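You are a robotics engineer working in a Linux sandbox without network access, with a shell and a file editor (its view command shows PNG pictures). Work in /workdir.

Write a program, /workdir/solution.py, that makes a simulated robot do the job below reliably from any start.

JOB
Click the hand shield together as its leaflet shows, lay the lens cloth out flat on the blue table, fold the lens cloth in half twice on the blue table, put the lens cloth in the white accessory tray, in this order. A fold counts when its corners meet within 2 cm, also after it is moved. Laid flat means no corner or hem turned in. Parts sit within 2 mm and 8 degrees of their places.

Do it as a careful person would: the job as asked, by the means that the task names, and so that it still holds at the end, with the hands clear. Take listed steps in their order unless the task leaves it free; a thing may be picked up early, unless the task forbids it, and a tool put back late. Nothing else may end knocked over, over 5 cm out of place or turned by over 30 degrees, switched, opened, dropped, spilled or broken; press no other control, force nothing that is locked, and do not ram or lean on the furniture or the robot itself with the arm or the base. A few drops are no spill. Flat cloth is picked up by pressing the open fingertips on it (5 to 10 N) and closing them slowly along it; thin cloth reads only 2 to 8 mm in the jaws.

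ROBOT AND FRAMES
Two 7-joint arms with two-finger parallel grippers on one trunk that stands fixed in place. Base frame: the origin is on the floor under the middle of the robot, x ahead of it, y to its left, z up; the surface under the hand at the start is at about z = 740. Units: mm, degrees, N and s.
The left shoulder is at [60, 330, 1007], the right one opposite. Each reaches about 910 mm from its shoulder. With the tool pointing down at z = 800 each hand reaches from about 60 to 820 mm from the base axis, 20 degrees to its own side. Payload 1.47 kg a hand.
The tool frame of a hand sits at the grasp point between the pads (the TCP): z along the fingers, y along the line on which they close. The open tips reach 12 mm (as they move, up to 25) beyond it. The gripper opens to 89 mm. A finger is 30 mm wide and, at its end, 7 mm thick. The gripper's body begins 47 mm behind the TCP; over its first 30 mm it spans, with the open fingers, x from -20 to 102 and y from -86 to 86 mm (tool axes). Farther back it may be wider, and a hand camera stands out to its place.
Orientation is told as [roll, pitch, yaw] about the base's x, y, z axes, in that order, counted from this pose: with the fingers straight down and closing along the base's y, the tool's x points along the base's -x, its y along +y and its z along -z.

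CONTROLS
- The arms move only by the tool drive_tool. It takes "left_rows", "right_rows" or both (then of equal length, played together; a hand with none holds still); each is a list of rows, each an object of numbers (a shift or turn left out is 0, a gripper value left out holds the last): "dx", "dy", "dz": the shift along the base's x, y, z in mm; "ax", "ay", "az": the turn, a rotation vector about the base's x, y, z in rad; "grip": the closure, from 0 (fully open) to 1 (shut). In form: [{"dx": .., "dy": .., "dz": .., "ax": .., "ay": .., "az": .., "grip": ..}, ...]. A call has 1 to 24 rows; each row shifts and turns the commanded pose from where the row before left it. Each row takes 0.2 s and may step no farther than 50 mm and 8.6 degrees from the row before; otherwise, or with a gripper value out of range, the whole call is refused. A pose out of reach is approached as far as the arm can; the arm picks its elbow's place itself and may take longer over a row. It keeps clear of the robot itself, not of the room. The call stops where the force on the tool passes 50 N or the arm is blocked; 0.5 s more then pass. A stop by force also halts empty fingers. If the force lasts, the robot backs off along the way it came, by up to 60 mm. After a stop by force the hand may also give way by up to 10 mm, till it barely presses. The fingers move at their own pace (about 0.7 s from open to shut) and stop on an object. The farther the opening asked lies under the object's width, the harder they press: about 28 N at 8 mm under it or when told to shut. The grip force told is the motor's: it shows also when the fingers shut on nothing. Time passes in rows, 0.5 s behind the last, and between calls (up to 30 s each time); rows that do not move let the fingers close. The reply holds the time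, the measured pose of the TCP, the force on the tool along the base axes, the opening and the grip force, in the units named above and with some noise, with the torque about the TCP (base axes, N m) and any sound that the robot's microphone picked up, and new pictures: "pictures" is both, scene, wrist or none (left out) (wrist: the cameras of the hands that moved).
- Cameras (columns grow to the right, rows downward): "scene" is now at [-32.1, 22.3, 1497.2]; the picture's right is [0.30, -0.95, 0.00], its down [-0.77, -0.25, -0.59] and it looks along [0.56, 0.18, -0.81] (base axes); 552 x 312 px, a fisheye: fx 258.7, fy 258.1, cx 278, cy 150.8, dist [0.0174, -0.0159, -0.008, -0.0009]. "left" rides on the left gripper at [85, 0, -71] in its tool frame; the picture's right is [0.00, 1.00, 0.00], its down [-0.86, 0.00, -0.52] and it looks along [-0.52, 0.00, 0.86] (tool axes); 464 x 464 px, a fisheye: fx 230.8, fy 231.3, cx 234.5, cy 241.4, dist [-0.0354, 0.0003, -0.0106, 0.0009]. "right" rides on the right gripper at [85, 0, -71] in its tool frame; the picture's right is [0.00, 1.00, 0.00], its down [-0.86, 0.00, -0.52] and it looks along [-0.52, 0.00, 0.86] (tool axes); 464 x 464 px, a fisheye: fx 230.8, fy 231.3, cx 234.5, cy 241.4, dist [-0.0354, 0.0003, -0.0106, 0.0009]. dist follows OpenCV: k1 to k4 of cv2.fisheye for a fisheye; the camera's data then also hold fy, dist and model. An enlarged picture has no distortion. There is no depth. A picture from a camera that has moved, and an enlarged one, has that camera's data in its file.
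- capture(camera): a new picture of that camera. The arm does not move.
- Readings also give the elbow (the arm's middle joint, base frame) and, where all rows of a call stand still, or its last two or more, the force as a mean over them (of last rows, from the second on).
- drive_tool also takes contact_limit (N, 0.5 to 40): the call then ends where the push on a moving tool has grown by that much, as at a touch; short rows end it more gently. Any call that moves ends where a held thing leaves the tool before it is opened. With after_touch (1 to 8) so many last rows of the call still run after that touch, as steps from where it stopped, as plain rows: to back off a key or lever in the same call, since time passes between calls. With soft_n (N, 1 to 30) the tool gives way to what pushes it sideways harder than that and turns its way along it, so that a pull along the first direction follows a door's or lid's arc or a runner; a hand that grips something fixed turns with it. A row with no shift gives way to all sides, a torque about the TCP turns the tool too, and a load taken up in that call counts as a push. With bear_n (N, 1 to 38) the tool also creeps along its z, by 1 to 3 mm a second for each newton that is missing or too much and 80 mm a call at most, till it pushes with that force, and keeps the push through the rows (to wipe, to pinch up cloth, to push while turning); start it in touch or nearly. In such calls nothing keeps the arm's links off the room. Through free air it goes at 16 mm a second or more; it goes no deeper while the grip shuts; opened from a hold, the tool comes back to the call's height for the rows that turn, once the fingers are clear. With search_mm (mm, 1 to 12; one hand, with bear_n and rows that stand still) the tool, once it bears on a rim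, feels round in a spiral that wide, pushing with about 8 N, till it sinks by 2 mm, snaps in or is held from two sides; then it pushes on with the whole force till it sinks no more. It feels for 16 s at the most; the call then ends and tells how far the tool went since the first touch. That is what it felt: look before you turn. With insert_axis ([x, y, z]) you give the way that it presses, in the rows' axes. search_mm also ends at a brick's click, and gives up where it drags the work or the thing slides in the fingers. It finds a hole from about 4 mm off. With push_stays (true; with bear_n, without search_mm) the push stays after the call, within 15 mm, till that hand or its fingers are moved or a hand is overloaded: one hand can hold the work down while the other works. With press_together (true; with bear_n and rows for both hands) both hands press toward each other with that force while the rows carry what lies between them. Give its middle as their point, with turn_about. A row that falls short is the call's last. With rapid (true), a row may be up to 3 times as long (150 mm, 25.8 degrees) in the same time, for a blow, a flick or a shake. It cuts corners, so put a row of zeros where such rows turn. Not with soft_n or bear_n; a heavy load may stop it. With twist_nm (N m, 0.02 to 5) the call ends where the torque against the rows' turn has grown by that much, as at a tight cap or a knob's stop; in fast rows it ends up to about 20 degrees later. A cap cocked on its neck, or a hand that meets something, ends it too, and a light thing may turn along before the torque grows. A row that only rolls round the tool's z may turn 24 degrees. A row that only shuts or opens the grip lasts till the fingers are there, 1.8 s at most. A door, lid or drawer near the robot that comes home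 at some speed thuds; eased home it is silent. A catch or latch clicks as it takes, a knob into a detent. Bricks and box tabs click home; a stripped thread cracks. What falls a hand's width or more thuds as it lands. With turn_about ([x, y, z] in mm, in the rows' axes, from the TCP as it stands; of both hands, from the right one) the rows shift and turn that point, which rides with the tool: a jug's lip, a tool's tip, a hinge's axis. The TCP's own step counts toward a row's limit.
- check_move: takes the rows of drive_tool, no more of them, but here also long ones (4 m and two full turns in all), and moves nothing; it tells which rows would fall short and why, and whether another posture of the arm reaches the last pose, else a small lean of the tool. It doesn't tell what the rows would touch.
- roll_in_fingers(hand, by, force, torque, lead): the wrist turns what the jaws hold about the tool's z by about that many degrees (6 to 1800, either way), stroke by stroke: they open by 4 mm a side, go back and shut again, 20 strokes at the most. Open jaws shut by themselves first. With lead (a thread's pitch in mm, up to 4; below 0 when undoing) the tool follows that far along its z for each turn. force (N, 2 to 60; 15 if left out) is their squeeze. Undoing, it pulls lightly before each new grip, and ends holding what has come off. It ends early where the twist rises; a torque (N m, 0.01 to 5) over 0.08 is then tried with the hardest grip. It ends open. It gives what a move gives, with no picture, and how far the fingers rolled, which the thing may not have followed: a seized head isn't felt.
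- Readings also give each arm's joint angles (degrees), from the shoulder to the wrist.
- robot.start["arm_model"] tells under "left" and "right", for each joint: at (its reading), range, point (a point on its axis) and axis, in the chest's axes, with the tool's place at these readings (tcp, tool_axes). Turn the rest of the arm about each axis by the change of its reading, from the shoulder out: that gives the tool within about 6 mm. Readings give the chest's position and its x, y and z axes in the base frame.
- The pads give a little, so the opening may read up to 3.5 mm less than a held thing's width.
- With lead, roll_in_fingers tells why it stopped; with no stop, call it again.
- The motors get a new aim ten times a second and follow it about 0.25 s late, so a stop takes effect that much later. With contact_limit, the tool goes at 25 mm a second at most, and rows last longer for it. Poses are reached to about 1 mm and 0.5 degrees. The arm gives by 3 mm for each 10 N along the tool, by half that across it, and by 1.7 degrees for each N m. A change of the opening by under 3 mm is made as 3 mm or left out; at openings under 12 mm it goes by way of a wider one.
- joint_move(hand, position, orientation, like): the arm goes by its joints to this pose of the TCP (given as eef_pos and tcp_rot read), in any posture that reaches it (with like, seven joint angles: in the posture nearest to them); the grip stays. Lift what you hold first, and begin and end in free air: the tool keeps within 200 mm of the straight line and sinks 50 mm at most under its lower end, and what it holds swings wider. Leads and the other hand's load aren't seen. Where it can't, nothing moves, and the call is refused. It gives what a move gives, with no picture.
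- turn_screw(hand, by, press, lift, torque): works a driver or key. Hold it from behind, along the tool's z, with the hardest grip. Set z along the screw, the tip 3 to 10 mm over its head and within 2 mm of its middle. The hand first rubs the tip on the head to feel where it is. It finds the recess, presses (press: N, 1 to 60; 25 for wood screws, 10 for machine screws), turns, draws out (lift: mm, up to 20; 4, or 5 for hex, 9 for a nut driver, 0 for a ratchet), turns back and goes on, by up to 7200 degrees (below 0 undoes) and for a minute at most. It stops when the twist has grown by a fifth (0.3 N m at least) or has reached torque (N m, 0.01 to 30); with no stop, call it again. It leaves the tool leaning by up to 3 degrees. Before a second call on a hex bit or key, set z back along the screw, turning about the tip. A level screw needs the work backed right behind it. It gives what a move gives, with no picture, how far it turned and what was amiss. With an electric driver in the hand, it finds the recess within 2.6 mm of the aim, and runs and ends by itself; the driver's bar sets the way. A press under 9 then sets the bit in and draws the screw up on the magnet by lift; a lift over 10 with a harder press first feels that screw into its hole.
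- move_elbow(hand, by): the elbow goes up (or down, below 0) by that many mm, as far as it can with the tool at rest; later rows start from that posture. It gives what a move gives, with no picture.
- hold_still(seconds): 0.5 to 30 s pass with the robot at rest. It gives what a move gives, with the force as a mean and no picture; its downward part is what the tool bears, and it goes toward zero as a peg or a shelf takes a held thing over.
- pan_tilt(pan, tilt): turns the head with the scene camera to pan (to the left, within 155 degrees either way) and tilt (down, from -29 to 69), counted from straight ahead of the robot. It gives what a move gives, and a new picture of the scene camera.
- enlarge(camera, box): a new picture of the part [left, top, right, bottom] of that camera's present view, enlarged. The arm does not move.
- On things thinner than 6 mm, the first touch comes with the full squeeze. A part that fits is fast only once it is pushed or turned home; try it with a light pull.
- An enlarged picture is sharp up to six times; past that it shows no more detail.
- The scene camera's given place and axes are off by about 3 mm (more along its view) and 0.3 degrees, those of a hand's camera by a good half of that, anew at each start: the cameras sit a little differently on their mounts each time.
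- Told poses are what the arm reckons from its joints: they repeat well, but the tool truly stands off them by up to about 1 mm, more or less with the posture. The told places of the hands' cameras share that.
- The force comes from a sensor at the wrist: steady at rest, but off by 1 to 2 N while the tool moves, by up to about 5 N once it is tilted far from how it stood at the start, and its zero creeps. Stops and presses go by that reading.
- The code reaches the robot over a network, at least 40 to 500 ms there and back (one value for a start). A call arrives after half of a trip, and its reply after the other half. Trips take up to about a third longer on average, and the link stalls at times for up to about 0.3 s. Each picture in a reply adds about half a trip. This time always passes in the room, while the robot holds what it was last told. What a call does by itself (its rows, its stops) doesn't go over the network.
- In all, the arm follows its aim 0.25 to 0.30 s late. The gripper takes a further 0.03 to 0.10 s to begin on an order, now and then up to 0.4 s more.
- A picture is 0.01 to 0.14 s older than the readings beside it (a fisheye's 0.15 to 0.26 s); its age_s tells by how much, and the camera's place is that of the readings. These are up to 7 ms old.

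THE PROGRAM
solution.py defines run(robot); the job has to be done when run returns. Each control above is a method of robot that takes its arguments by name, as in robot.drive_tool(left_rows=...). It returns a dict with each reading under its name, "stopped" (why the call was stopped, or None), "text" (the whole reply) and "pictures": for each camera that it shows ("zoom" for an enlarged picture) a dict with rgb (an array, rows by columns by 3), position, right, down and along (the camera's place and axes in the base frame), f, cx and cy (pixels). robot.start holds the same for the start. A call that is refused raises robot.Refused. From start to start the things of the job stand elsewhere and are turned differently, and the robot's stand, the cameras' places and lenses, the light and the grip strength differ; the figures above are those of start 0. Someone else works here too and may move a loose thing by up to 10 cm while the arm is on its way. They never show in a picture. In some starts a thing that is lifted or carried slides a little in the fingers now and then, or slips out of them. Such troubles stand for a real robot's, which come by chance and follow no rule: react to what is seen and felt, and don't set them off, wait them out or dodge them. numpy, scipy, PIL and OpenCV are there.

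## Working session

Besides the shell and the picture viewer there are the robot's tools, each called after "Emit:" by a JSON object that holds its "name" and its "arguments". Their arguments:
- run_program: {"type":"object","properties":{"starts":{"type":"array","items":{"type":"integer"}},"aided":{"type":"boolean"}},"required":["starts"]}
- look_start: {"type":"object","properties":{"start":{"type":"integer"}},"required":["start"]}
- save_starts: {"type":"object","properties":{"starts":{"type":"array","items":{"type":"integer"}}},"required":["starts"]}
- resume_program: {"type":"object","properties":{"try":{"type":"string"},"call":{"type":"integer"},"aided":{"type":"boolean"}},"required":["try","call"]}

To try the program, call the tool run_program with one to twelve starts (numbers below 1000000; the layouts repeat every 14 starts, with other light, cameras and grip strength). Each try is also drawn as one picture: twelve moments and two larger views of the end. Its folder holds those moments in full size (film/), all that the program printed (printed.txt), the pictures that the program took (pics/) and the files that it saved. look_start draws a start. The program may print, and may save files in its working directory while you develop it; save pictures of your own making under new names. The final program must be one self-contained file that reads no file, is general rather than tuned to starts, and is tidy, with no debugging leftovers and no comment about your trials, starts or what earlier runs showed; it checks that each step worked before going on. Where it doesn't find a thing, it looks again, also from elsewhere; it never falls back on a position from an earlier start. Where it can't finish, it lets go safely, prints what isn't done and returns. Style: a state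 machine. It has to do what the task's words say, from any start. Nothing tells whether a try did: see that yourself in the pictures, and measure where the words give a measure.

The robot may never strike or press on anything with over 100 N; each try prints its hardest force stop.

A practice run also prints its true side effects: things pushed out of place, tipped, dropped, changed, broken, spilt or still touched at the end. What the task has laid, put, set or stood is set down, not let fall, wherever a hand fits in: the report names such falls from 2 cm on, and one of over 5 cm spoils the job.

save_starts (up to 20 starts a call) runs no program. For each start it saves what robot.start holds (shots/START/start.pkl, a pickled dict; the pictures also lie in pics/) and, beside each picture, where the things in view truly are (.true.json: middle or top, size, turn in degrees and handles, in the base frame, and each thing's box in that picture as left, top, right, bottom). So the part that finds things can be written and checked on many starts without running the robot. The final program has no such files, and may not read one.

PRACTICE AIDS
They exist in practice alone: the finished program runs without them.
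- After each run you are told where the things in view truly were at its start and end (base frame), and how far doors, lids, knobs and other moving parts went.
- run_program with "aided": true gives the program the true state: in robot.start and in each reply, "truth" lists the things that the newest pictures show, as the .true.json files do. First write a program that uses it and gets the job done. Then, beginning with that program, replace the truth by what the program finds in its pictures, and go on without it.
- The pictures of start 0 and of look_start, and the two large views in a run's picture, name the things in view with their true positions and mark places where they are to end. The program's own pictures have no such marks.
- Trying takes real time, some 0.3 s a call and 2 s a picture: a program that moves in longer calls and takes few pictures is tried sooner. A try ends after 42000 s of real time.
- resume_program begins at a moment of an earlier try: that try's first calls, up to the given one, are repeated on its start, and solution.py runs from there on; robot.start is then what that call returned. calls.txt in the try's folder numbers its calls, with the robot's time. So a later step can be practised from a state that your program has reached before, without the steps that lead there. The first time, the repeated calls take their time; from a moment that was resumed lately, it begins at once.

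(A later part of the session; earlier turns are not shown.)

```bash
cd /workdir/dev && cat top.py tray.py dbg.py e24.py e22.py
```

```text
# ---------------------------------------------------------------- the job

SHIELD_STATES = "PREPARE SURVEY_BOARD FIND_PART STAND_GRIP_UP PICK_PART LINE_UP SEAT_PART CHECK_PART CLEAR_HANDS".split()
CLOTH_STATES = "JUDGE_CLOTH SPREAD_CLOTH LAY_BACK TURN_CLOTH SLIDE_CLOTH FOLD_ONCE FOLD_AGAIN STOW_CLOTH FREE_CLOTH".split()
State = Enum("State", SHIELD_STATES + ["MAKE_ROOM"] + CLOTH_STATES + ["RETURN_TRAY", "WITHDRAW", "DONE"])
CLOTH_STEPS = ("lay the lens cloth out flat", "fold it in half", "fold it in half again", "put it in the tray")
PATIENCE = 2600.0


class Job:
    """The state machine. Each state is the method of its name, which gives the next state or raises a Trouble."""

    def __init__(self, robot):
        self.rig = Rig(robot)
        self.shield = self.tray = self.cloth = None
        self.troubles = Counter()
        self.tries = self.rounds = self.slides = self.cloth_steps = 0
        self.passes = []

    def run(self):
        state = State.PREPARE
        while state is not State.DONE:
            try:
                state = getattr(self, state.name.lower())()
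            except (Trouble, self.rig.robot.Refused) as trouble:
                print(f"{state.name}: {trouble}")
                self.troubles[state] += 1
                state = self.recover(state)
        undone = self.undone()
        print("Not done: " + "; ".join(undone) if undone else "The job is done.")

    def recover(self, state):
        """The state that follows a trouble."""
        if state.name in SHIELD_STATES:
            if self.troubles.total() > 14:
                return State.WITHDRAW
            if state is State.PREPARE:
                return state
            again = state in (State.LINE_UP, State.SEAT_PART) and self.shield.holding and not self.rig.snapped
            return State.LINE_UP if again and self.tries < 3 else State.CLEAR_HANDS
        if state.name in CLOTH_STATES:
            lost = max(self.troubles[State.JUDGE_CLOTH], self.troubles[State.FREE_CLOTH]) > 5
            return State.RETURN_TRAY if lost else State.FREE_CLOTH
        if self.troubles[state] < 3:
            return state
        return {State.MAKE_ROOM: State.RETURN_TRAY, State.RETURN_TRAY: State.WITHDRAW, State.WITHDRAW: State.DONE}[state]

    def undone(self):
        steps = [f"put in the {part.model.name}" for part in (self.shield.todo if self.shield else PARTS)]
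        steps += CLOTH_STEPS[self.cloth_steps:]
        if self.tray and self.tray.home and not self.tray.stands_at(self.tray.home):
            steps.append("put the tray back")
        return steps

    # ---- the hand shield

    def prepare(self):
        for arm in self.rig.arms:
            calibrate(arm)
        self.shield = Shield(self.rig)
        self.shield.helper.park()
        return State.SURVEY_BOARD

    def survey_board(self):
        if self.troubles.total() >= 9:
            return State.WITHDRAW
        self.shield.survey()
        self.shield.check()
        return self.next_part()

    def next_part(self):
        return State.FIND_PART if self.shield.todo else State.MAKE_ROOM

    def find_part(self):
        self.shield.find()
        return State.STAND_GRIP_UP if self.shield.part.model is GRIP and self.shield.found.tilt > 45 else State.PICK_PART

    def stand_grip_up(self):
        self.shield.stand_up()
        return State.SURVEY_BOARD

    def pick_part(self):
        self.tries = 0
        return State.SEAT_PART if self.shield.pick() else State.LINE_UP

    def line_up(self):
        tries, self.tries = self.tries, 3
        if not self.shield.size_up():
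            raise Trouble("the part has slid in the fingers")
        self.shield.line_up()
        self.tries = tries + 1
        self.shield.enter()
        return State.SEAT_PART

    def seat_part(self):
        self.shield.seat()
        return State.CHECK_PART

    def check_part(self):
        if not self.shield.check():
            raise Trouble("the part does not sit in its place")
        return self.next_part()

    def clear_hands(self):
        shield = self.shield
        for arm in (shield.arm, shield.helper):
            if arm.loaded and not self.rig.snapped and not (arm is shield.arm and shield.helper.loaded):
                shield.put_back(arm)
            elif arm.position[2] < 1000:
                shield.let_go(arm)
            if arm is shield.helper or shield.helper.loaded:
                arm.park()
        return State.SURVEY_BOARD

    # ---- the lens cloth

    def make_room(self):
        rig = self.rig
        rig.right.park()
        if self.cloth is None:
            zone = Zone(rig.left, self.shield.outline)
            self.tray = Tray(rig, zone)
            self.cloth = Cloth(rig, zone, self.tray)
        self.tray.slide_to(self.tray.aside)
        return State.JUDGE_CLOTH

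    def judge_cloth(self):
        """Look at the cloth and choose what brings it nearer to lying flat."""
        cloth, self.cloth_steps = self.cloth, 0
        if self.rig.last["t"] > PATIENCE:
            return State.RETURN_TRAY
        cloth.survey()
        if cloth.spread_out and not cloth.placed and self.slides < 4:
            return State.SLIDE_CLOTH
        self.slides = 0
        if cloth.flat:
            self.cloth_steps = 1
            return State.FOLD_ONCE
        if not cloth.spread_out or len(self.passes) >= 6:
            return State.SPREAD_CLOTH
        laid = [State.LAY_BACK] * (1 if cloth.side_turned_in else 2)
        return State.TURN_CLOTH if self.passes[-len(laid):] == laid else State.LAY_BACK

    def spread_cloth(self):
        self.rounds, self.passes = self.rounds + 1, []
        self.cloth.trail(other=self.rounds % 2 == 0)
        self.cloth.take_tail()
        self.cloth.take_next_corner()
        self.cloth.spread()
        return State.JUDGE_CLOTH

    def lay_back(self):
        self.passes.append(State.LAY_BACK)
        self.cloth.lay_back(dab=self.passes[-2:] == 2 * [State.LAY_BACK])
        return State.JUDGE_CLOTH

    def turn_cloth(self):
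        self.passes.append(State.TURN_CLOTH)
        self.cloth.turn_round()
        return State.JUDGE_CLOTH

    def slide_cloth(self):
        self.slides += 1
        self.cloth.slide()
        return State.JUDGE_CLOTH

    def fold_once(self):
        self.passes = []
        self.cloth.fold_once()
        self.cloth.survey()
        if not self.cloth.halved:
            raise Trouble("the halves do not lie on each other")
        self.cloth_steps = 2
        return State.FOLD_AGAIN

    def fold_again(self):
        self.cloth.fold_again()
        self.tray.slide_to(self.tray.aside)
        self.cloth.survey()
        if not self.cloth.quartered:
            raise Trouble("the quarters do not lie on each other")
        self.cloth_steps = 3
        return State.STOW_CLOTH

    def stow_cloth(self):
        self.cloth.stow()
        if not self.cloth.stowed:
            raise Trouble("the cloth does not lie folded in the tray")
        self.cloth_steps = 4
        return State.RETURN_TRAY

    def free_cloth(self):
        self.cloth.set_down()
        return State.JUDGE_CLOTH

    def return_tray(self):
        if self.tray and self.tray.home:
            self.tray.slide_to(self.tray.home)
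        return State.WITHDRAW

    def withdraw(self):
        for arm in self.rig.arms:
            if arm.position[2] < TABLE + 120:
                arm.drive(arm.rows(opening=min(arm.opening + 12, 88)) + arm.rows(arm.aim + 90 * UP))
            arm.park()
        return State.DONE


def run(robot):
    Job(robot).run()
# ---------------------------------------------------------------- the tray and the free part of the table

def unblue(rgb):
    r, _, b = shades(rgb)
    return np.minimum(r - b, 0)


def blue(rgb):
    r, g, b = shades(rgb)
    return (b > 1.25 * r + 4) & (b > g)


def white(rgb):
    high, low = shades(rgb).max(0), shades(rgb).min(0)
    return (high - low < 0.17 * high) & (high > 90)


TRAY = Model("white tray", unblue, [slab(220, 220, 0, 30)])


class Zone:
    """The free part of the table: u counts from a finger's width inside its front edge, v from the left edge of the board."""

    def __init__(self, arm, shell):
        guess = shell.mean(0)[:2] + [-234, 114]
        for offset in ((140, 170), (110, 110), (150, 240)):
            plan = Plan(look_over(arm, guess + offset, 350), guess + [130, 120], 250, TABLE, 2.0)
            free = biggest(ndimage.binary_opening((blue(plan.rgb) | yellow(plan.rgb)) & plan.seen, iterations=2))
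            if free.sum() * plan.step ** 2 > 70000:
                front = np.median(plan.x[free.argmax(0), 0][free.sum(0) > 100])
                beside = free.any(1) & (np.abs(plan.x[:, 0] - front - 200) < 140)
                edge_y = np.percentile(plan.y[0, free.argmax(1)][beside], 60)
                self.origin = np.array([front + 7, max(edge_y - 2, shell[:, 1].max() + 5)])
                if length(self.origin - guess) < 130:
                    return
        raise Trouble("the free part of the table is not in sight")

    def __call__(self, u, v, height=None):
        return self.origin + [u, v] if height is None else at(self.origin + [u, v], TABLE + height)


class Tray:
    """The tray stands close to the cloth, so it is slid aside by its rim while the cloth is spread."""

    def __init__(self, rig, zone):
        self.arm, self.zone = rig.left, zone
        self.home = self.pose = None
        self.aside = level(zone(130, 512), TABLE, 0)

    def find(self):
        """Measure where the tray stands, and give the picture."""
        guess = self.zone(190, 440) if self.pose is None else self.pose.origin[:2]
        for offset in ((0, -40), (-40, 40), (20, -130)):
            pic = look_over(self.arm, guess + offset, 330)
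            plan = Plan(pic, self.zone(230, 450), (228, 260), TABLE + 22, 2.0)
            off_leaflet = (plan.x < self.zone(375, 0)[0]) | (plan.y > self.zone(0, 330)[1])
            mask = biggest(ndimage.binary_opening(white(plan.rgb) & plan.seen & off_leaflet))
            if hull(mask).sum() * plan.step ** 2 > 30000:
                corners = oblong(plan, mask)
                rough = level(corners.mean(0), TABLE, wrap(bearing(corners[1] - corners[0]), 90))
                pose, share = TRAY.fit(pic, rough, reaches=(14, 8, 6))
                if share > 0.6:
                    self.pose = pose
                    return pic
        raise Trouble("the tray is not in sight")

    def stands_at(self, goal):
        return length(self.pose.origin - goal.origin) < 12 and abs(wrap(self.pose.yaw - goal.yaw, 90)) < 7

    def slide_to(self, goal):
        """Take the tray by its right rim and slide it until it is seen to stand at the goal."""
        arm = self.arm
        for _ in range(4):
            self.find()
            if self.stands_at(goal):
                self.home = self.home or self.pose
                return
            grasp, release = (Pose(pose([0, -107.5, 38]), tool(pose.yaw + 180)) for pose in (self.pose, goal))
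            arm.travel(grasp.origin + 90 * UP, grasp.axes, 36)
            arm.move(grasp.origin + 32 * UP)
            if not arm.feel(grasp.origin, 6.0):
                arm.move(opening=0)
            if 1.5 < arm.opening < 15:
                self.home = self.home or self.pose
                arm.move(release.origin, release.axes, speed=120)
                self.pose = goal
            arm.drive(arm.rows(opening=30) + arm.rows(arm.aim + 85 * UP))
        raise Trouble("the tray does not slide to its place")

    def distance(self, points):
        """How far points lie outside the tray's rim, or inside it if below zero."""
        return np.abs((points - self.pose.origin[:2]) @ self.pose.axes[:2, :2]).max(-1) - TRAY.size[0] / 2


# ---- development only
import os, pickle
def log(*a):
    with open('log.txt', 'a') as f: print(*a, file=f)
def keep(name, obj):
    pickle.dump(obj, open(name + '.pkl', 'wb'))
def truth(o, name):
    for t in o.get('truth') or []:
        if t['name'] == name: return t
_note = Rig.note
def _n(self, r):
    _note(self, r)
    s = 't%.1f' % r.get('t', -1)
    for a in self.arms:
        k = np.r_[a.position * 8, a.opening, a.axes.ravel() * 50, a.force]
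        if np.abs(getattr(a, '_k', 1e9) - k).max() > 1.5:
            a._k = k
            s += f" {a.name[0]} {a.reading('eef_pos')} {a.reading('tcp_rot')} F{a.reading('wrist_force')} T{a.reading('torque')} w{a.opening}/{a.reading('grasp_force')} J{[int(j) for j in a.reading('joint angles')]}".replace(', ', ',')
    known = ('t:', 'left_', 'right_', 'chest', 'head', 'pictures', 'left joints', 'right joints', 'stops so')
    extra = [l for l in r.get('text', '').split('\n') if not l.startswith(known)]
    log(s, str(r.get('stopped') or '')[:70], ' | '.join(l[:200] for l in extra if l != r.get('stopped')))
    return r
Rig.note = _n
SEEN = {'n': 0, 'truth': None}
def _cap(self, camera):
    r = self.robot.capture(camera=camera); SEEN['truth'] = r.get('truth'); return r['pictures'][camera]
def _enl(self, camera, box):
    r = self.robot.enlarge(camera=camera, box=box); SEEN['truth'] = r.get('truth'); return r['pictures']['zoom']
Rig.capture, Rig.enlarge = _cap, _enl
_look = Arm.look
def _l(self, points=None):
    import inspect
    pic = _look(self, points); SEEN['n'] += 1
    names = [f.function for f in inspect.stack()[1:3]]; tag = '%03d_%s' % (SEEN['n'], names[1] if names[0] in ('look_down', 'see', 'look_over') else names[0])
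    keep('p_' + tag, (pic, self.position, self.axes, self.opening, SEEN['truth']))
    log('  pic', tag, *[f"{t['name'].split()[1]}{t['centre']}y{t['yaw']}t{t['tilt']}".replace('.0', '').replace(', ', ',') for t in SEEN['truth'] or [] if any(k in t['name'] for k in ('glass', 'shield'))] if LOG_PARTS else [cloth_line(SEEN['truth'])])
    return pic
Arm.look = _l
LOG_PARTS = True
_fit = Model.fit
def _f(self, pic, pose, free=(0, 1, 5), reaches=(8, 4, 2, 1.5), front=np.inf):
    import inspect
    p, s = _fit(self, pic, pose, free, reaches, front)
    if inspect.stack()[1].function != 'locate':
        d = pose.inverse() @ p; log('    fit', self.name, np.round(p.origin, 1), 'yaw %.1f' % p.yaw, 'moved', np.round(d.origin, 2), np.round(np.degrees(rotvec(d.axes)), 1), 'share %.2f' % s)
    return p, s
Model.fit = _f
_loc = Model.locate
def _lc(self, pic, *guess):
    p, s = _loc(self, pic, *guess); log('    locate', self.name, np.round(p(self.size * UP / 2), 1), 'yaw %.1f tilt %.1f share %.2f' % (p.yaw, p.tilt, s)); return p, s
Model.locate = _lc
def cloth_line(T):
    t = next((t for t in T or [] if t['name'] == 'lens cloth'), None)
    if not t: return ''
    k = np.array(t['own_corners']); k = (k - np.r_[SEEN.get('o', (0, 0)), 740]).round().astype(int)
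    D = lambda i, j: length(k[i] - k[j])
    return 'cloth %s top %d open %.2f pairs %d %d | %d %d all %d' % (str(k.tolist()).replace(', ', ','), t['top_z'] - 740, t['lies_open'], D(0, 1), D(2, 3), D(1, 2), D(3, 0), max(D(i, j) for i in range(4) for j in range(i)))
def ct(rig, tag):
    log('  ct', tag, cloth_line(rig.last.get('truth')))
def peek(rig, tag, xy, h=150):
    pic = SEEN.get('scene') or rig.capture('scene'); SEEN['scene'] = pic
    rig.enlarge('scene', box_round(pic, np.r_[square(xy, 180, TABLE), square(xy, 160, TABLE + h)])); log('  peek', tag, cloth_line(SEEN['truth']))
import traceback
def _wrap_method(cls, name, after=None):
    f = getattr(cls, name)
    def g(self, *a, **k):
        r = f(self, *a, **k); after(self, r, *a, **k); return r
    setattr(cls, name, g)
def _shape_line(self, r):
    s = '  shape t%.0f area %.2f' % (self.rig.last['t'], self.shape.area / SIDE ** 2)
    if self.corners is not None:
        s += ' rect %s size %s misfit %s' % (str(np.round(self.corners - self.zone.origin).astype(int).tolist()).replace(', ', ','), np.round(measures(self.corners)), np.round(self.shape.misfit(self.corners)))
    log(s)
_wrap_method(Cloth, 'survey', _shape_line)
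_wrap_method(Cloth, 'stretch', lambda s, r: log('  stretch', round(s.span), round(r)))
for _m in ('trail', 'comb', 'hang', 'stow'):
    _wrap_method(Cloth, _m, (lambda m: lambda s, r, *a, **k: ct(s.rig, m))(_m))
def _zone(self, r, *a):
    SEEN['o'] = self.origin; log('zone', self.origin)
_wrap_method(Zone, '__init__', _zone)
_pinch, _hems, _rub = pinch, hems, rub
def pinch(places, opening):
    r = _pinch(places, opening); log('  pinch', opening, *['%s%s=%.1f' % (a.name[0], np.round(p[:2] - SEEN.get('o', 0)).astype(int), a.opening) for a, p in places.items()]); return r
def hems(*a):
    r = _hems(*a); log('  hems', np.round(r[0] - SEEN['o'], 1), round(r[1], 1)); return r
def rub(arm, place, opening, shift, spin=0.0):
    log('  rub', np.round(place[:2] - SEEN['o']), np.round(shift), round(spin)); return _rub(arm, place, opening, shift, spin)
def _state(name):
    f = getattr(Job, name)
    def g(self):
        global LOG_PARTS
        LOG_PARTS = name.upper() in SHIELD_STATES
        log('==', name.upper(), 't%.0f' % self.rig.last['t'])
        try: return f(self)
        except (Trouble, self.rig.robot.Refused) as e:
            log('!!', str(e)[:150]); raise
        except Exception as e:
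            log('!! CRASH', traceback.format_exc()); raise Trouble('crash')
    setattr(Job, name, g)
for _s in State:
    if _s is not State.DONE: _state(_s.name.lower())
def corner_shot(cloth, k, off):
    L, c = cloth.left, cloth.corners[k]; axes = tool(270)
    L.travel(at(c + off, TABLE + 150) - axes @ CAMERA_IN_TOOL, axes); L.look(square(c - 0.25 * np.array(off), 38, TABLE))
CAP = 680
import json, random
def true_k(rig):
    t = truth(rig.last, 'lens cloth')
    return None if not t else np.array(t['own_corners'], float)
class ClothOnly(Job):
    def next_part(self): return State.MAKE_ROOM
    def survey_board(self):
        self.shield.survey(); return State.MAKE_ROOM
    def fold_once(self):
        log('== FOLD_ONCE t%.0f' % self.rig.last['t'])
        rig, cloth = self.rig, self.cloth; self.passes = []
        rig.drive({rig.left: STILL[:1]}); k = true_k(rig); c = k[:, :2].mean(0)
        self.ids = [int(np.argmax((k[:, :2] - c) @ heading(a))) for a in (-135, 135, -45, 45)]  # top near, top far, low near, low far
        cloth.fold_once(); cloth.survey(); rig.drive({rig.left: STILL[:1]}); k = true_k(rig)[self.ids]
        log('  fold1 top-low near', k[0] - k[2], 'far', k[1] - k[3], 'halved', cloth.halved)
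        if cloth.corners is None or cloth.shape.area > 0.62 * SIDE ** 2 or measures(cloth.corners)[0] < 270: raise Trouble('no strip')
        corner_shot(cloth, 1, (-50, 50)); corner_shot(cloth, 2, (50, 50))
        return State.FOLD_AGAIN
    def fold_again(self):
        log('== FOLD_AGAIN t%.0f' % self.rig.last['t'])
        try: return self.trials()
        except Trouble as e:
            log('!!', e); raise
        except Exception:
            log('!! CRASH', traceback.format_exc()); raise Trouble('crash')
    def trials(self):
        rig, cloth = self.rig, self.cloth; R, L = rig.right, rig.left
        rnd = random.Random(os.getcwd() + str(rig.last['t']))
        for cells in (15, 12, 9):
            if cells < 15: cloth.survey()
            if cloth.corners is None: raise Trouble('no strip')
            a, b = cloth.shape.middles(cloth.corners); C = cloth.corners; fwd = unit(C[3] - C[0]); line = -across(fwd); way = bearing(line)
            back = cells * 16.55 - measures(C)[0] / 2
            a, b = a - back * fwd, b - back * fwd
            a, b = [cloth.shape.outline[np.argmin(np.linalg.norm(cloth.shape.outline - p, axis=1))] @ line * line + p @ fwd * fwd for p in (a, b)]
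            p = dict(cells=cells, method=rnd.choice(['sim', 'tent', 'tent', 'tent', 'tent', 'cross', 'notch']), way=way, a=a.tolist(), b=b.tolist(), opening=40, inset=5, lean=-12, lift=0)
            if p['method'] == 'tent': p.update(lift=rnd.choice([15, 30, 45]), inset=rnd.choice([5, 5, 18, 30]), lean=rnd.choice([-12, -3]), opening=rnd.choice([40, 40, 45]))
            p['inO'] = max(14, cloth.zone(0, 60)[1] - a[1])
            pr = footing(R, a + p['inO'] * line, way + 180, 47)
            if p['method'] == 'cross': follow({L: [shifted(footing(L, b, way + 180, 3), dz=130)]}, opening=40)
            else: follow({R: [shifted(pr, dz=110)], L: [shifted(footing(L, b, way + 180, 3), dz=130)]}, opening=40)
            def look():
                follow({L: [shifted(footing(L, b, way + 180, 3), dz=30)]}, opening=40); L.drive(STILL[:1])
                with suppress(Trouble): return hems(L.look(square(b, 30, TABLE)), b, line)
                return b, -1
            hem, p['bare'] = look(); p['K0'] = true_k(rig)[self.ids].tolist()
            if length(hem - b) < 9: b = hem
            if p['method'] == 'cross':
                pl = stance(at(b - 30 * line, TABLE), way + 90); p['close'] = rnd.choice([14, 22])
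                follow({L: [shifted(pl, dz=40)]}, opening=44); settle({L: pl}, 44); press([L], 8)
                L.drive([{'grip': grip_for(44 - p['close'])}, {}]); L.move(L.aim + 30 * UP); p['bare2'] = look()[1]
                follow({R: [shifted(pr, dz=110)]}, opening=40)
            if p['method'] == 'notch':
                pinch({L: footing(L, b - 8 * line, way + 180, -12)}, 36); p['w_notch'] = L.opening
                L.move(L.aim + at(-14 * line, -4), speed=50); L.move(opening=40); L.move(L.aim + 30 * UP); p['bare2'] = look()[1]
            pl = footing(L, b - p['inset'] * line, way + 180, p['lean']); rig.drive({L: STILL[:1]}); p['K1'] = true_k(rig)[self.ids].tolist()
            if p['method'] == 'tent':
                follow({L: [shifted(pl, dz=35)]}, opening=p['opening'])
                pinch({R: pr}, 40); h = p['lift']; reach = length(b - a) - p['inO']
                R.drive(R.rows(R.aim + at((reach - math.sqrt(reach ** 2 - (h + 16) ** 2)) * line, h - 8), speed=80) + STILL[:1]); p['K2'] = true_k(rig)[self.ids].tolist()
                L.look(square(b - 25 * line, 50, TABLE))
                pinch({L: pl}, p['opening'])
            else: pinch({R: pr, L: pl}, 40)
            p['w'] = [R.opening, L.opening]
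            with suppress(Slip):
                follow({R: [shifted(pr, dz=35)], L: [shifted(pl, dz=35)]}, 80); rig.drive({R: STILL, L: STILL})
            p.update(K3=true_k(rig)[self.ids].tolist(), w3=[R.opening, L.opening], g3=[R.reading('grasp_force'), L.reading('grasp_force')], tipL=tip_of(L).tolist(), tipR=tip_of(R).tolist())
            L.look(square(b - 10 * line, 60, TABLE + 15))
            with open('pinch.jsonl', 'a') as f: print(json.dumps(p), file=f)
            log('  trial', cells, p['method'], p['w3'])
            if cells > 9:
                with suppress(Slip):
                    follow({R: [shifted(pr, dz=4)], L: [shifted(pl, dz=4)]}, 80); press([R, L], 6)
                rig.drive({arm: [{'grip': grip_for(50)}, {}] for arm in (R, L)}, bear_n=6, insert_axis=[0, 0, -1])
                rig.drive({arm: arm.rows(arm.aim + 60 * UP) for arm in (R, L)}); cloth.clear_right()
        follow({R: [shifted(pr, dz=12)], L: [shifted(pl, dz=12)]}, 80)
        grip = cloth.hang(way, 55); log('  jaws', R.opening, L.opening)
        cloth.both([cloth.crease(grip, 130, 55, 26), cloth.crease(grip, 178, 55, 11)], 110)
        let_go(rig.arms); cloth.clear_right(); cloth.survey(); rig.drive({L: STILL[:1]})
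        log('  fold2', (true_k(rig)[self.ids] - np.r_[cloth.zone.origin, 740]).round().tolist())
        return State.JUDGE_CLOTH
def run(robot):
    global PATIENCE
    PATIENCE = CAP - 90
    ClothOnly(robot).run()
CAP = 480
class ClothOnly(Job):
    def next_part(self): return State.MAKE_ROOM
    def survey_board(self):
        self.shield.survey(); return State.MAKE_ROOM
    def make_room(self):
        r = Job.make_room(self); self.cloth.combing = int(os.getcwd().split('start')[-1]) % 2 == 1; log('combing', self.cloth.combing); return r
    def fold_once(self):
        try: return Job.fold_once(self)
        finally:
            if self.cloth.corners is not None and not has_cloth(self.rig.left) and self.cloth.shape.area < 0.6 * SIDE ** 2:
                corner_shot(self.cloth, 1, (-50, 50)); corner_shot(self.cloth, 2, (50, 50))
    def fold_again(self):
        r = Job.fold_again(self); corner_shot(self.cloth, 1, (-50, 50)); return r
def run(robot):
    global PATIENCE
    PATIENCE = CAP
    ClothOnly(robot).run()
```

```bash
cd /workdir/dev && cat vis.py
```

```text
# ---------------------------------------------------------------- finding rigid things

def shades(rgb):
    return np.moveaxis(cv2.GaussianBlur(rgb.astype(np.float32), (0, 0), 0.6), 2, 0)


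def cyan(rgb):
    r, g, b = shades(rgb)
    return (g + b) / 2 - r


def green(rgb):
    r, g, b = shades(rgb)
    return np.minimum(g - r, 1.5 * (g - b))


def amber(rgb):
    """Yellow, also where it is overexposed to white."""
    r, g, b = shades(rgb)
    return np.maximum(np.minimum(r, g) - b, 2.5 * (np.minimum(r, g) - 195))


def not_red(rgb):
    r, g, _ = shades(rgb)
    return np.minimum(g - r, 0)


def dull(rgb):
    r, g, _ = shades(rgb)
    return g - 1.5 * r


def black(rgb):
    return -shades(rgb).max(0)


def red(rgb):
    r, g, b = shades(rgb)
    return r > 1.4 * np.maximum(g, b) + 5


def colours(pic, points):
    """Red, green and blue where the picture shows these points."""
    pixels = project(pic, points)
    return [ndimage.map_coordinates(shade, pixels.T[::-1], order=1) for shade in shades(pic["rgb"])]


def biggest(mask):
    labels, count = ndimage.label(mask)
    return labels == 1 + np.bincount(labels.ravel())[1:].argmax() if count else mask


def hull(mask):
    """The mask with its dents and holes filled."""
    points = cv2.findNonZero(mask.astype(np.uint8))
    return mask if points is None else cv2.fillConvexPoly(mask.astype(np.uint8), cv2.convexHull(points), 1) > 0


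def oblong(plan, mask):
    """The corners of the smallest oblong round a mask of the plan."""
    return plan.place(cv2.boxPoints(cv2.minAreaRect(cv2.findNonZero(mask.astype(np.uint8)))))


def block(x, y, z, bevel=0.0):
    """The corners of a box with these spans, its edges cut back by bevel."""
    corners = np.array([[a, b, c] for a in x for b in y for c in z], float)
    inward = np.sign(corners.mean(0) - corners) * bevel
    return np.concatenate([corners + inward * (1 - keep) for keep in np.eye(3)]) if bevel else corners


def slab(long, wide, low, high):
    return block((-long / 2, long / 2), (-wide / 2, wide / 2), (low, high))


def edge(a, b, outward, spacing=1.5):
    """Samples along a straight edge, as rows of point, direction and outward vector."""
    a, b = np.array(a, float), np.array(b, float)
    count = max(1, int(length(b - a) / spacing))
    return np.array([[a + (k + 0.5) / count * (b - a), unit(b - a), outward] for k in range(count)], float)


def edge_marks(pic, image, edges, pose, reach):
    """Where the image falls most steeply across each edge sample: pixels, normals and the fall."""
    here = project(pic, pose(edges[:, 0]))
    along, outward = (project(pic, pose(edges[:, 0] + 0.1 * edges[:, k])) - here for k in (1, 2))
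    normal = along[:, ::-1] * [-1, 1] / np.maximum(np.linalg.norm(along, axis=1), 1e-9)[:, None]
    normal *= np.sign((normal * outward).sum(1))[:, None]
    steps = np.arange(-reach - 2, reach + 2.01, 0.25)
    spots = here[:, None] + steps[:, None] * normal[:, None]
    profile = ndimage.map_coordinates(image, [spots[..., 1], spots[..., 0]], order=1, mode="nearest")
    fall = -4 * ndimage.gaussian_filter1d(profile, 2.5, order=1, mode="nearest")[:, 8:-8]
    return here + steps[8:-8][fall.argmax(1), None] * normal, normal, fall.max(1)


def align(views, edges_of, pose, free, reaches, least=3.0):
    """Move a model's edges onto those in the (picture, image) views: the pose, and the share that fits."""
    def moved(values):
        by = np.zeros(6)
        by[list(free)] = values
        return pose.nudged(by)

    def misses(values):
        trial = moved(values)
        return strong * np.concatenate([((project(pic, trial(edges[:, 0])) - pixels) * normal).sum(1)
                                        for pic, edges, pixels, normal, _ in marks])

    for reach in reaches:
        marks = []
        for pic, image in views:
            edges = edges_of(pic, pose)
            marks.append((pic, edges, *edge_marks(pic, image, edges, pose, reach)))
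        strong = np.concatenate([mark[4] > least for mark in marks])
        found = optimize.least_squares(lambda values: np.r_[misses(values), 0.02 * values], np.zeros(len(free)),
                                       loss="cauchy", f_scale=reach / 5, max_nfev=20)
        pose = moved(found.x)
    return pose, float(np.mean(strong & (np.abs(found.fun[:len(strong)]) < reaches[-1] / 2)))


class Model:
    """A rigid thing made of convex blocks, with the shade that sets it off from its surroundings."""

    def __init__(self, name, shade, blocks, gap=0.0):
        self.name, self.shade, self.blocks, self.gap = name, shade, blocks, gap
        self.size = np.concatenate(blocks).max(0) * [2, 2, 1]

    def edges(self, pic, pose):
        """Samples of the outline that this camera sees."""
        eye = pose.inverse()(pic["position"])
        view = frame(-eye, np.cross(eye, [0.3, 1, 0.1]))
        def flatten(points):
            local = (points - eye) @ view
            return (100 * local[..., :2] / local[..., 2:]).astype(np.float32)
        outlines = [corners[cv2.convexHull(flatten(corners), returnPoints=False).ravel()] for corners in self.blocks]
        samples = []
        for outline in outlines:
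            others = [flatten(other) for other in outlines if other is not outline]
            for a, b in zip(outline, np.roll(outline, 1, 0)):
                outward = unit(np.cross(a - eye, b - eye))
                samples += [s for s in edge(a, b, outward * np.sign(outward @ (a - outline.mean(0))))
                            if abs(s[0, 0]) >= self.gap / 2
                            and all(cv2.pointPolygonTest(other, flatten(s[0]).tolist(), True) < -0.3 for other in others)]
        return np.array(samples)

    def fit(self, pic, pose, free=(0, 1, 5), reaches=(8, 4, 2, 1.5), front=np.inf):
        """The pose and the share of the outline that fits; with front, of so many mm at the +x end alone."""
        def edges_of(view, trial):
            edges = self.edges(view, trial)
            return edges[edges[:, 0, 0] > self.size[0] / 2 - front]
        scale = pic["f"] / length(pic["position"] - pose.origin)
        return align([(pic, self.shade(pic["rgb"]))], edges_of, pose, free, [max(2, r * scale) for r in reaches])

    def stances(self, guess):
        """The ways in which it may rest at a guessed place, each with the freedoms that this leaves."""
        yield guess, (0, 1, 5)

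    def locate(self, pic, *guesses):
        """The best fit near the guesses. A tilted, raised or sunken pose is taken only where it fits clearly better."""
        fits = []
        resting = [(*self.fit(pic, stance, free, (11, 7, 3, 1.5)), free) for guess in guesses for stance, free in self.stances(guess)]
        for pose, share, free in sorted(resting, key=lambda fit: -fit[1])[:2]:
            best = share
            for nearer in (0, 16, -14):
                if best > 0.85:
                    break
                start = Pose(pose.origin + nearer * unit(pic["position"] - pose.origin), pose.axes)
                loose, loose_share = self.fit(pic, self.fit(pic, start, free, (9, 4))[0], range(6), (4, 3, 2, 1.5))
                if loose_share > best + 0.08:
                    best, found = loose_share, Pose(loose.origin - 2 * unit(pic["position"] - loose.origin), loose.axes)
            if best > share and max((pose.inverse() @ found).tilt, abs(found.origin[2] - pose.origin[2])) > (3 if best > 0.9 else 6):
                pose = found
            fits.append((best - 0.08 * (best > share), pose, best))
        return max(fits, key=lambda fit: fit[0])[1:]

    def guesses(self, plan, allowed, count=3):
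        """The level poses at which the plan shows this thing's oblong best."""
        image = self.shade(plan.rgb)
        middle = (np.array(image.shape[::-1]) - 1) / 2
        best, best_yaw = np.zeros(image.shape), np.zeros(image.shape)
        for yaw in range(0, 180, 6):
            spin = cv2.getRotationMatrix2D(tuple(middle), -yaw, 1)
            turned = cv2.warpAffine(image, spin, image.shape[::-1], borderMode=cv2.BORDER_REPLICATE)
            sides = []
            for axis in (0, 1):
                half, span = round(self.size[axis] / 2 / plan.step), round(0.9 * self.size[1 - axis] / plan.step)
                slope = np.clip(ndimage.gaussian_filter1d(turned, 0.8, axis, order=1), -15, 15)
                sides += [np.roll(ndimage.uniform_filter1d(ndimage.maximum_filter1d(s * slope, 4, axis), span, 1 - axis), s * half, axis)
                          for s in (-1, 1)]
            score = cv2.warpAffine(np.mean(sides, 0) + np.min(sides, 0), spin, image.shape[::-1], flags=cv2.WARP_INVERSE_MAP)
            best_yaw[score > best] = yaw
            best = np.maximum(best, score)
        best = ndimage.gaussian_filter(best, 1.0) * (allowed & plan.seen)
        poses = []
        for _ in range(count):
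            cell = np.unravel_index(best.argmax(), best.shape)
            if best[cell] < 4:
                break
            poses.append(level([plan.x[cell], plan.y[cell]], plan.z - self.size[2], best_yaw[cell]))
            best[np.hypot(plan.x - plan.x[cell], plan.y - plan.y[cell]) < 35] = 0
        return poses


class GripModel(Model):
    """The grip has a foot at one end, and may have fallen on its side."""

    def stances(self, guess):
        for yaw in (guess.yaw, guess.yaw + 180):
            upright = level(guess.origin, guess.origin[2], yaw)
            yield upright, (0, 1, 5)
            for roll in (90, -90):
                for middle in (12, 30):
                    yield upright.nudged([0, 0, 14, roll, 0, 0]).nudged([0, 0, -middle, 0, 0, 0]), (0, 2, 4)


def calibrate(arm):
    """Find where the hand's camera truly sits from how it sees the open fingers."""
    half = arm.opening / 2
    edges = np.concatenate([e for s in (-1, 1) for e in (
        edge([15, s * (half + 7.29), -2], [15, s * (half + 7.29), 9], [0, s, 0], 0.6),
        edge([14, s * (half + 3.5), 12.55], [14, s * (half + 6), 12.55], UP, 0.2),
        edge([-11, s * half, 11.98], [11, s * half, 11.98], UP, 1),
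        edge([-15.06, s * half, -12], [-15.06, s * half, 7], [-1, 0, 0], 1))])
    arm.lens, views = arm.rig.capture(arm.name), []
    for box in ([95, 270, 175, 350], [294, 270, 374, 350]):
        pic = mounted(arm.rig.enlarge(arm.name, box), Pose(np.zeros(3)))
        views.append((pic, -60 * np.log(shades(pic["rgb"]).max(0) + 20)))
    fingers, share = align(views, lambda pic, pose: edges, Pose(np.zeros(3)), (0, 1, 2), (40, 12, 4, 2), 1.5)
    if share > 0.2 and length(fingers.origin) < 9:
        arm.eye = CAMERA_IN_TOOL - fingers.origin + [0.35, 0.1, -2.2]


CLEAR = Model("clear cover glass", cyan, [slab(108.4, 51.4, 0, 3)])
FILTER = Model("dark green filter glass", green, [slab(108, 51, 2.5, 3)])
RETAINER = Model("yellow retainer", amber, [slab(108.3, 51.3, 0, 12)])
GRIP = GripModel("black grip", black, [block((-55, 55), (-14, 14), (20, 42), 4.5), block((15, 55), (-14.2, 14.2), (0, 20)),
                                       block((-32, -20), (-6, 6), (0, 20))])
HOLDER = Model("window holder", not_red, [slab(115.2, 58.2, 18.2, 18.5)], gap=40)
SHELL = Model("red shell", lambda rgb: -not_red(rgb), [slab(259, 204, 28.5, 29)])
SOCKET = Model("grip socket", dull, [slab(47.2, 35.2, 0, 9.5)])
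```

```bash
cd /workdir/dev && cat asm.py
```

```text
# ---------------------------------------------------------------- the hand shield

FLIP = np.diag([1.0, -1.0, -1.0])
BOARD = TABLE + 10
SHELL_FLOOR = BOARD + 3
CLEARANCE = BOARD + 48
HOVER = 5.0


class Part:
    """A part of the shield: the height at which it waits, how it lies in the fingers and where it goes."""

    def __init__(self, model, mount, rest, seat, depth, ahead=0.0, play=(1.9, 3.0), snaps=False):
        self.model, self.mount, self.rest, self.play, self.snaps = model, mount, rest, play, snaps
        self.width = model.size[1] - 0.3
        self.seat = Pose([-ahead, 0, seat])
        self.hold = Pose([-ahead, 0, depth], FLIP)
        self.rim = mount.size[2] + 0.2 - seat


PARTS = (Part(CLEAR, HOLDER, BOARD + 8, 5.5, 20.5),
         Part(FILTER, HOLDER, BOARD + 8, 8.5, 20.5),
         Part(CLEAR, HOLDER, BOARD + 8, 11.5, 20.5),
         Part(RETAINER, HOLDER, BOARD, 15, 27.8, play=(2.8, 4.0), snaps=True),
         Part(GRIP, SOCKET, BOARD, 0, 47, ahead=35, play=(8.0, 8.0), snaps=True))


def raised(pose, by):
    return Pose(pose.origin + by * UP, pose.axes)


def is_green(pic, pose):
    r, g, b = np.median(colours(pic, square(pose.origin, 12, pose.origin[2])), axis=1)
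    return g > 1.25 * max(r, b)


def handy(arm, hands, bias=0.0):
    """Of several poses of the tool, the one for which the wrist turns least."""
    return min(hands, key=lambda hand: abs(wrap(hand.yaw - bearing(hand.origin - arm.model.shoulder) - bias)))


class Shield:
    """Finding the shield's parts and putting them in."""

    def __init__(self, rig):
        self.rig, self.todo = rig, list(PARTS)
        self.middle = self.spot_shell()
        self.arm, self.helper = (rig.left, rig.right) if self.middle[1] > 110 else (rig.right, rig.left)
        self.mounts, self.overview, self.emptied, self.surveys = {}, None, [], 0
        self.found = self.held = None
        self.homes, self.tare, self.fast = {}, 0.0, False

    @property
    def part(self):
        return self.todo[0]

    @property
    def place(self):
        """Where the present part belongs."""
        return self.mounts[self.part.mount] @ self.part.seat

    @property
    def rest(self):
        """The height at which the present part waits, as this arm reckons heights."""
        return self.part.rest + self.mounts[HOLDER].origin[2] - SHELL_FLOOR

    @property
    def outline(self):
        """The corners of the shell."""
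        return self.mounts[SOCKET](SHELL.blocks[0] + [54, 0, 0])

    @property
    def holding(self):
        return self.held is not None and self.arm.holds(self.part.width)

    def spot_shell(self):
        """The middle of the red shell, as the head sees it."""
        for pan in (None, 15, -15, 40):
            if pan is not None:
                for arm in self.rig.arms:
                    arm.park()
                self.rig.robot.pan_tilt(pan=pan, tilt=54)
            plan = Plan(self.rig.capture("scene"), (600, 100), (300, 550), BOARD + 15, 4.0)
            shell = biggest(ndimage.binary_opening(red(plan.rgb) & plan.seen, iterations=2))
            if shell.sum() * plan.step ** 2 > 38000:
                return np.array([plan.x[shell].mean(), plan.y[shell].mean()])
        raise Trouble("the shield's shell is not in sight")

    def survey(self):
        """Look over the board from high up, each time from another place, and find the holder and the socket."""
        offset = ((-50, -85), (-90, -20), (-60, -170), (-130, -90))[self.surveys % 4]
        self.surveys += 1
        axes = tool(180, 8, 0)
        self.arm.travel(at(self.middle + offset, TABLE + 370) - axes @ CAMERA_IN_TOOL, axes, 70)
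        self.overview, self.emptied = self.arm.look(), []
        plan = Plan(self.overview, self.middle, 280, SHELL_FLOOR + SHELL.size[2], 2.0)
        shell = biggest(ndimage.binary_opening(red(plan.rgb), iterations=2))
        if shell.sum() * plan.step ** 2 < 25000:
            self.middle = self.spot_shell()
            raise Trouble("the shield's shell is not where it was")
        corners = oblong(plan, shell)
        self.middle = corners.mean(0)
        yaw = bearing(max(np.diff(corners[:3], axis=0), key=length))
        floor = self.mounts[HOLDER].origin[2] if self.mounts else SHELL_FLOOR
        options = []
        for ahead in (yaw, yaw + 180):
            pose, _ = SHELL.fit(self.overview, level(self.middle, floor, ahead), reaches=(12, 6, 4, 3), front=245)
            options.append({HOLDER: pose.nudged([46, 0, 0, 0, 0, -90 * self.arm.side]), SOCKET: pose.nudged([-54, 0, 0, 0, 0, 0])})
        self.mounts = max(options, key=lambda mounts: sum(model.fit(self.overview, pose, (0, 1), (6, 4, 3))[1]
                                                          for model, pose in mounts.items()))

    def look_down(self, target, yaw):
        """A picture from 160 mm straight over a point, with the camera toward a bearing."""
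        axes = tool(yaw + 180)
        self.arm.travel(target + 160 * UP - axes @ CAMERA_IN_TOOL, axes)
        return self.arm.look()

    def move_mounts(self, model, pose):
        change = pose @ self.mounts[model].inverse()
        self.mounts = {key: change @ mount for key, mount in self.mounts.items()}

    def measure(self, model):
        """Measure the holder or the socket from above, if enough of its rim shows: the picture and that share."""
        guess = self.mounts[model]
        pic = self.look_down(guess(model.size * UP), guess.yaw)
        pose, rim = model.fit(pic, guess, (0, 1, 5) if self.part.snaps else (0, 1, 2, 5))
        if rim > 0.8 and abs(pose.origin[2] - SHELL_FLOOR) < 6:
            self.move_mounts(model, pose)
        return pic, rim

    def candidates(self):
        """Where the overview may show the present part. The first glass may lie on the holder, and then comes first."""
        part, model = self.part, self.part.model
        plan = Plan(self.overview, self.middle + [-40, -70], 340, self.rest + model.size[2], 2.0)
        allowed = plan.x > self.middle[0] - 330
        for place in self.emptied:
            allowed &= np.hypot(plan.x - place[0], plan.y - place[1]) > 25
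        ranked = []
        for guess in model.guesses(plan, allowed, 4):
            pose, share = model.locate(self.overview, guess)
            mistaken = part in PARTS[:3] and is_green(self.overview, pose) != (model is FILTER)
            if share > 0.6 and (not mistaken or length(pose.origin - self.place.origin) < 45):
                middle = on_plane(self.overview, project(self.overview, pose(model.size * UP / 2)), self.rest + model.size[2] / 2)
                distance = length(middle - self.place.origin) * {PARTS[0]: 1, PARTS[2]: -1}.get(part, 0)
                ranked.append((distance / 1500 - share, Pose(pose.origin + middle - pose(model.size * UP / 2), pose.axes)))
        return [pose for _, pose in sorted(ranked, key=lambda item: item[0])]

    def find(self):
        """Look at the candidates from nearby, and measure the one that is the part."""
        part, model = self.part, self.part.model
        if part.mount is SOCKET:
            self.measure(SOCKET)
        for pose in self.candidates():
            centre = pose(model.size * UP / 2)
            hand = self.grasp(level(centre, self.rest, pose.yaw) if model is not GRIP else pose)
            if max(arm.model.ease(hand) for arm in self.rig.arms) < 0:
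                continue
            guesses = [level(centre, self.rest, pose.yaw)]
            if model is not GRIP and length(centre - self.place.origin) < 70:
                rim = self.place.origin[2] + part.rim
                guesses.append(level(on_plane(self.overview, project(self.overview, centre), rim + model.size[2] / 2), rim, pose.yaw))
            pic = self.look_down(centre + ([-60, 0, 10] if model is GRIP else 0), hand.yaw)
            self.found, share = model.locate(pic, *guesses)
            if share > 0.65 and self.is_part(pic, self.found):
                return
        raise Trouble(f"the {model.name} is not in sight")

    def is_part(self, pic, pose):
        """Tell by colour what the outline leaves open: a clear glass has a blue border, and the grip is grey all over."""
        model = self.part.model
        if model is GRIP:
            shade = np.median(colours(pic, pose([[x, 0, 30] for x in range(-45, 46, 10)])), axis=1)
            return shade.max() < min(1.25 * shade.min() + 4, 150)
        if model is CLEAR:
            edges = model.edges(pic, pose)
            r, g, b = colours(pic, pose(edges[:, 0] - 1.5 * edges[:, 2]))
            return np.percentile((b - np.maximum(r, 0.8 * g)) / (b + 20), 35) > 0.05
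        return model is not FILTER or is_green(pic, pose)

    def grasp(self, pose):
        """The tool's pose for taking the part where it lies."""
        turns = (0,) if self.part.model is GRIP and pose.tilt < 45 else (0, 180)
        hands = [pose.nudged([0, 0, 0, 0, 0, yaw]) @ self.part.hold.inverse() for yaw in turns]
        return handy(self.arm, hands, -35 * self.arm.side)

    def take(self, arm, hand, width):
        """Go down over a thing with the tool at this pose and shut the fingers on it."""
        along = hand.axes[:, 2]
        over = hand.origin - 45 * along
        arm.travel(at(over, max(over[2], CLEARANCE + 25)), hand.axes, width + 21)
        self.tare = arm.force[2]
        if arm.feel(hand.origin):
            if length(arm.position - hand.origin) > 9:
                raise Trouble("the fingers came down on something")
            arm.move(arm.aim - 3.5 * along)
        elif not self.part.snaps:
            arm.drive(STILL)
            arm.home_in(hand)
        arm.drive(STILL[:1] + arm.rows(opening=width - (12 if self.part.snaps else 5)))
        if not arm.holds(width):
            raise Trouble(f"the {self.part.model.name} is not in the fingers")

    def pick(self):
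        """Take the part; tells whether it is already over its seat."""
        hand = self.grasp(self.found)
        offset = length(self.found.origin - self.place.origin)
        if offset > 60 or self.arm not in self.homes:
            self.homes[self.arm] = hand
        self.take(self.arm, hand, self.part.width)
        self.held = self.part.hold
        self.emptied.append(self.found.origin)
        return self.part.snaps and offset < 4

    def carry(self, arm, hand):
        """Lift what is held over the shell's walls and bring it above a pose of the tool."""
        height = CLEARANCE + max(self.part.hold.origin[2], 23)
        ways = self.mounts[SOCKET].inverse()([arm.aim, hand.origin])
        if self.part.model is GRIP and ways[:, 0].max() < 10 and np.abs(ways[:, 1]).max() < 60:
            height -= 22  # it passes through the shell's open end
        arm.move(at(arm.aim, max(height, arm.aim[2])), speed=160)
        arm.travel(at(hand.origin, height), hand.axes)

    def put_back(self, arm):
        """Set down what an arm holds where that came from."""
        hand = self.homes[arm]
        self.carry(arm, hand)
        arm.move(hand.origin + 20 * UP)
        arm.feel(hand.origin - 14 * UP, 2.5)
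        self.let_go(arm)

    def let_go(self, arm):
        self.held = None
        arm.drive(arm.rows(opening=arm.opening + 12) + arm.rows(arm.aim - 65 * arm.aim_axes[:, 2]))

    def stand_up(self):
        """The helper lifts the fallen grip by one end and hands it over, to be set down on its foot."""
        arm, helper, lying = self.arm, self.helper, self.found
        side_up = np.sign(lying.axes[2, 1])
        ends = [Pose([x, 13 * side_up, 21], frame(np.array([0, -side_up, 0]), UP * np.sign(x) * side_up)) for x in (-26, 35)]
        lying = Pose(lying([0, 0, 21]), turn(UP, lying.yaw) @ turn([1, 0, 0], 90 * side_up)).nudged([0, 0, -21, 0, 0, 0])
        hand = handy(helper, [lying @ end for end in ends])
        giving = lying.inverse() @ hand
        taking = Pose([-35, 0, 47], FLIP if giving.origin[0] < 0 else DOWN).inverse()
        meetings = [level([430, 40 * arm.side], TABLE + 200, yaw + 90 * (1 + arm.side * side_up))
                    .nudged([0, 0, 0, 45 * side_up, 0, 0]) for yaw in (-25, 25)]
        meeting = max(meetings, key=lambda grip: min(helper.model.ease(grip @ giving), arm.model.ease(grip @ taking)))
        front = self.mounts[SOCKET].nudged([-116, 0, BOARD - SHELL_FLOOR, 0, 0, 0])
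        self.homes = {helper: hand, arm: handy(arm, [front.nudged([0, 0, 0, 0, 0, yaw]) @ taking for yaw in (90, -90)])}
        arm.park()
        self.take(helper, hand, GRIP.size[2] + 2.5)
        helper.move(helper.aim + 90 * UP)
        giving = meeting @ giving
        helper.travel(giving.origin, giving.axes)
        self.take(arm, meeting @ taking, self.part.width)
        helper.drive(helper.rows(opening=72) + helper.rows(helper.aim - 90 * giving.axes[:, 2]))
        helper.park()
        self.put_back(arm)

    def size_up(self):
        """Bring the part over the shell's floor and see how it lies in the fingers; tells whether that will do."""
        arm, part = self.arm, self.part
        self.carry(arm, Pose(self.mounts[SOCKET]([-part.seat.origin[0], 0, 0]), (self.place @ part.hold.inverse()).axes))
        guess = arm.pose @ part.hold
        pic = arm.look(guess(block((15 if part.model is GRIP else -65, 68), (-36, 36), (-5, 15))))
        if part.model is GRIP:
            pose, share = GRIP.fit(pic, guess, (0, 1, 2), (10, 6, 3, 1.5, 1), front=8)
        else:
            pose, share = part.model.fit(pic, guess, (0, 1, 2, 4), (8, 4, 2, 1.5, 1))
        if share < 0.35:
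            return False
        self.held = arm.pose.inverse() @ pose
        slide = part.hold.inverse() @ self.held
        return abs(slide.origin[0]) < part.play[0] and abs(slide.origin[2]) < part.play[1] and slide.tilt < 3

    def line_up(self):
        """Hold the part just over the rim and compare its front end with the mount's in one picture."""
        arm, part = self.arm, self.part
        hover = raised(self.place @ self.held.inverse(), part.rim + HOVER)
        arm.drive(arm.rows(at(hover.origin, arm.aim[2]), hover.axes) + STILL[:1] + arm.rows(hover.origin + 10 * UP))
        if arm.feel(hover.origin):
            raise Trouble(f"the {part.model.name} touched before the rim")
        arm.drive(STILL)
        mount, size = self.mounts[part.mount], part.mount.size
        pic = arm.look(mount(block((size[0] / 2 - 30, size[0] / 2 + 12), (-size[1] / 2 - 9, size[1] / 2 + 9), (0, size[2]))))
        mount, share = part.mount.fit(pic, mount, (0, 1), (4, 2, 1, 0.7), front=10)
        if share < 0.5:
            raise Trouble(f"the {part.mount.name} is not where it was")
        self.move_mounts(part.mount, mount)
        pose, share = part.model.fit(pic, arm.pose @ self.held, (0,), (1.6, 1, 0.7), front=1)
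        if share > 0.5:
            self.held = arm.pose.inverse() @ pose
        if not part.snaps:  # the fingers have as little play in the holder's gaps as the glass has: share it
            self.held = self.held.nudged([-(part.hold.inverse() @ self.held).origin[0] / 2, 0, 0, 0, 0, 0])

    def enter(self):
        """Dip the near side or corner below the rim, slide it against the wall, which centres the light shell, and level."""
        arm, part, place = self.arm, self.part, self.place
        inside = part.mount.size[:2] - 7
        low = np.sign((arm.model.shoulder - place.origin) @ place.axes)[:2] * [part.snaps, 1]
        corner = Pose(at(low * inside / 2, 0) - at(part.seat.origin, 0))
        slope = np.degrees(5 * low / inside)

        def rows(aside, tilt, speed, height=-3.5):
            moved = place.nudged([aside * low[0], aside * low[1], part.rim + height, 0, 0, 0])
            hand = moved @ corner.nudged([0, 0, 0, -tilt * slope[1], tilt * slope[0], 0]) @ corner.inverse() @ self.held.inverse()
            return arm.rows(hand.origin, hand.axes, speed=speed) + STILL[:1]

        free = arm.force, arm.torque
        arm.drive(rows(-1.5, 1, 20, HOVER) + rows(-1.5, 1, 20) + STILL[:1])
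        self.ease_in(*free)
        arm.drive(rows(1.5, 1, 8) + rows(1.2, 0, 6) + STILL[:1])
        self.ease_in(*free)

    def ease_in(self, free_force, free_torque):
        """While an end of the part or a finger bears on the rim, slide lightly away from there and push on."""
        arm, axes = self.arm, self.place.axes
        slides = [1.0, 1.0, 1.4, 1.4, 1.8, 1.8]
        while arm.force[2] - free_force[2] > 2 and self.part.model is not RETAINER:
            if not slides:
                raise Trouble(f"the {self.part.model.name} does not go in")
            force = arm.force - free_force
            torque = arm.torque - free_torque + np.cross(self.held.origin[2] * UP, force)
            slide, relief = slides.pop() * np.sign(torque @ axes[:, 1]), 0.6 * (force[2] - 1) * UP
            arm.drive(arm.rows(arm.aim + relief) + STILL[:1] + arm.rows(arm.aim + slide * axes[:, 0], speed=4) + STILL[:1]
                      + arm.rows(arm.aim - relief, speed=20) + STILL)
            self.held = self.held.nudged([-slide, 0, 0, 0, 0, 0])

    def seat(self):
        """Lower the part to its seat, and press it home if it is one that snaps in."""
        arm, part = self.arm, self.part
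        depth = (self.place @ self.held.inverse()).origin[2]
        for limit in (3.0, 9.0):
            arm.feel(arm.aim - (arm.position[2] - depth + 3) * UP, limit)
            if arm.position[2] < depth + 4.5:
                break
        else:
            raise Trouble(f"the {part.model.name} jams")
        self.fast = part.snaps and self.press()
        if part.snaps and not self.fast:
            raise Trouble(f"the {part.model.name} does not snap in")
        self.let_go(arm)

    def press(self):
        """Push harder step by step until it snaps; failing that sound, try whether a light pull lifts the shell."""
        arm = self.arm
        start, top = arm.position, arm.position[2]
        push = 0.35 * unit(at(arm.model.shoulder - start, 0)) - UP  # the arm gives outward under load
        for force in (20, 29, 35, 40, 43):
            step = 0.62 * (force - arm.force[2]) * push + 0.15 * at(arm.force, 0)
            arm.drive(arm.rows(arm.aim + step, speed=30) + STILL)
            if self.rig.snapped or arm.position[2] < top - 5:
                break
        start = at(start, arm.position[2])
        arm.drive(arm.rows(start, speed=40) + STILL[:1])
        if self.rig.snapped:
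            return True
        arm.drive(arm.rows(start + 6 * UP, speed=20) + 2 * STILL)
        hangs = arm.force[2] < self.tare - 1.7
        arm.feel(start, 2.5)
        return hangs

    def sits(self):
        """Whether the present part is in its place: a glass leaves the rim free, the others have snapped in."""
        model = self.part.model
        pic, rim = self.measure(HOLDER)
        if not self.part.snaps:
            return rim > 0.88 and self.is_part(pic, self.place)
        if not (self.fast or self.rig.snapped):
            return False
        if model is GRIP:
            pic = self.look_down(self.place([0, 55, 30]), self.place.yaw)
        pose, share = model.fit(pic, self.place, reaches=(7, 4, 1.8))
        error = self.place.inverse() @ pose
        if share < 0.35 or length(error.origin) > 8 or abs(error.yaw) > 5:
            return self.rig.snapped
        self.move_mounts(self.part.mount, pose @ self.part.seat.inverse())
        return True

    def check(self):
        """Tick the present part off if it sits."""
        done = self.sits()
        if done:
            self.todo.pop(0)
            self.homes, self.fast, self.rig.snapped = {}, False, False
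        return done
```

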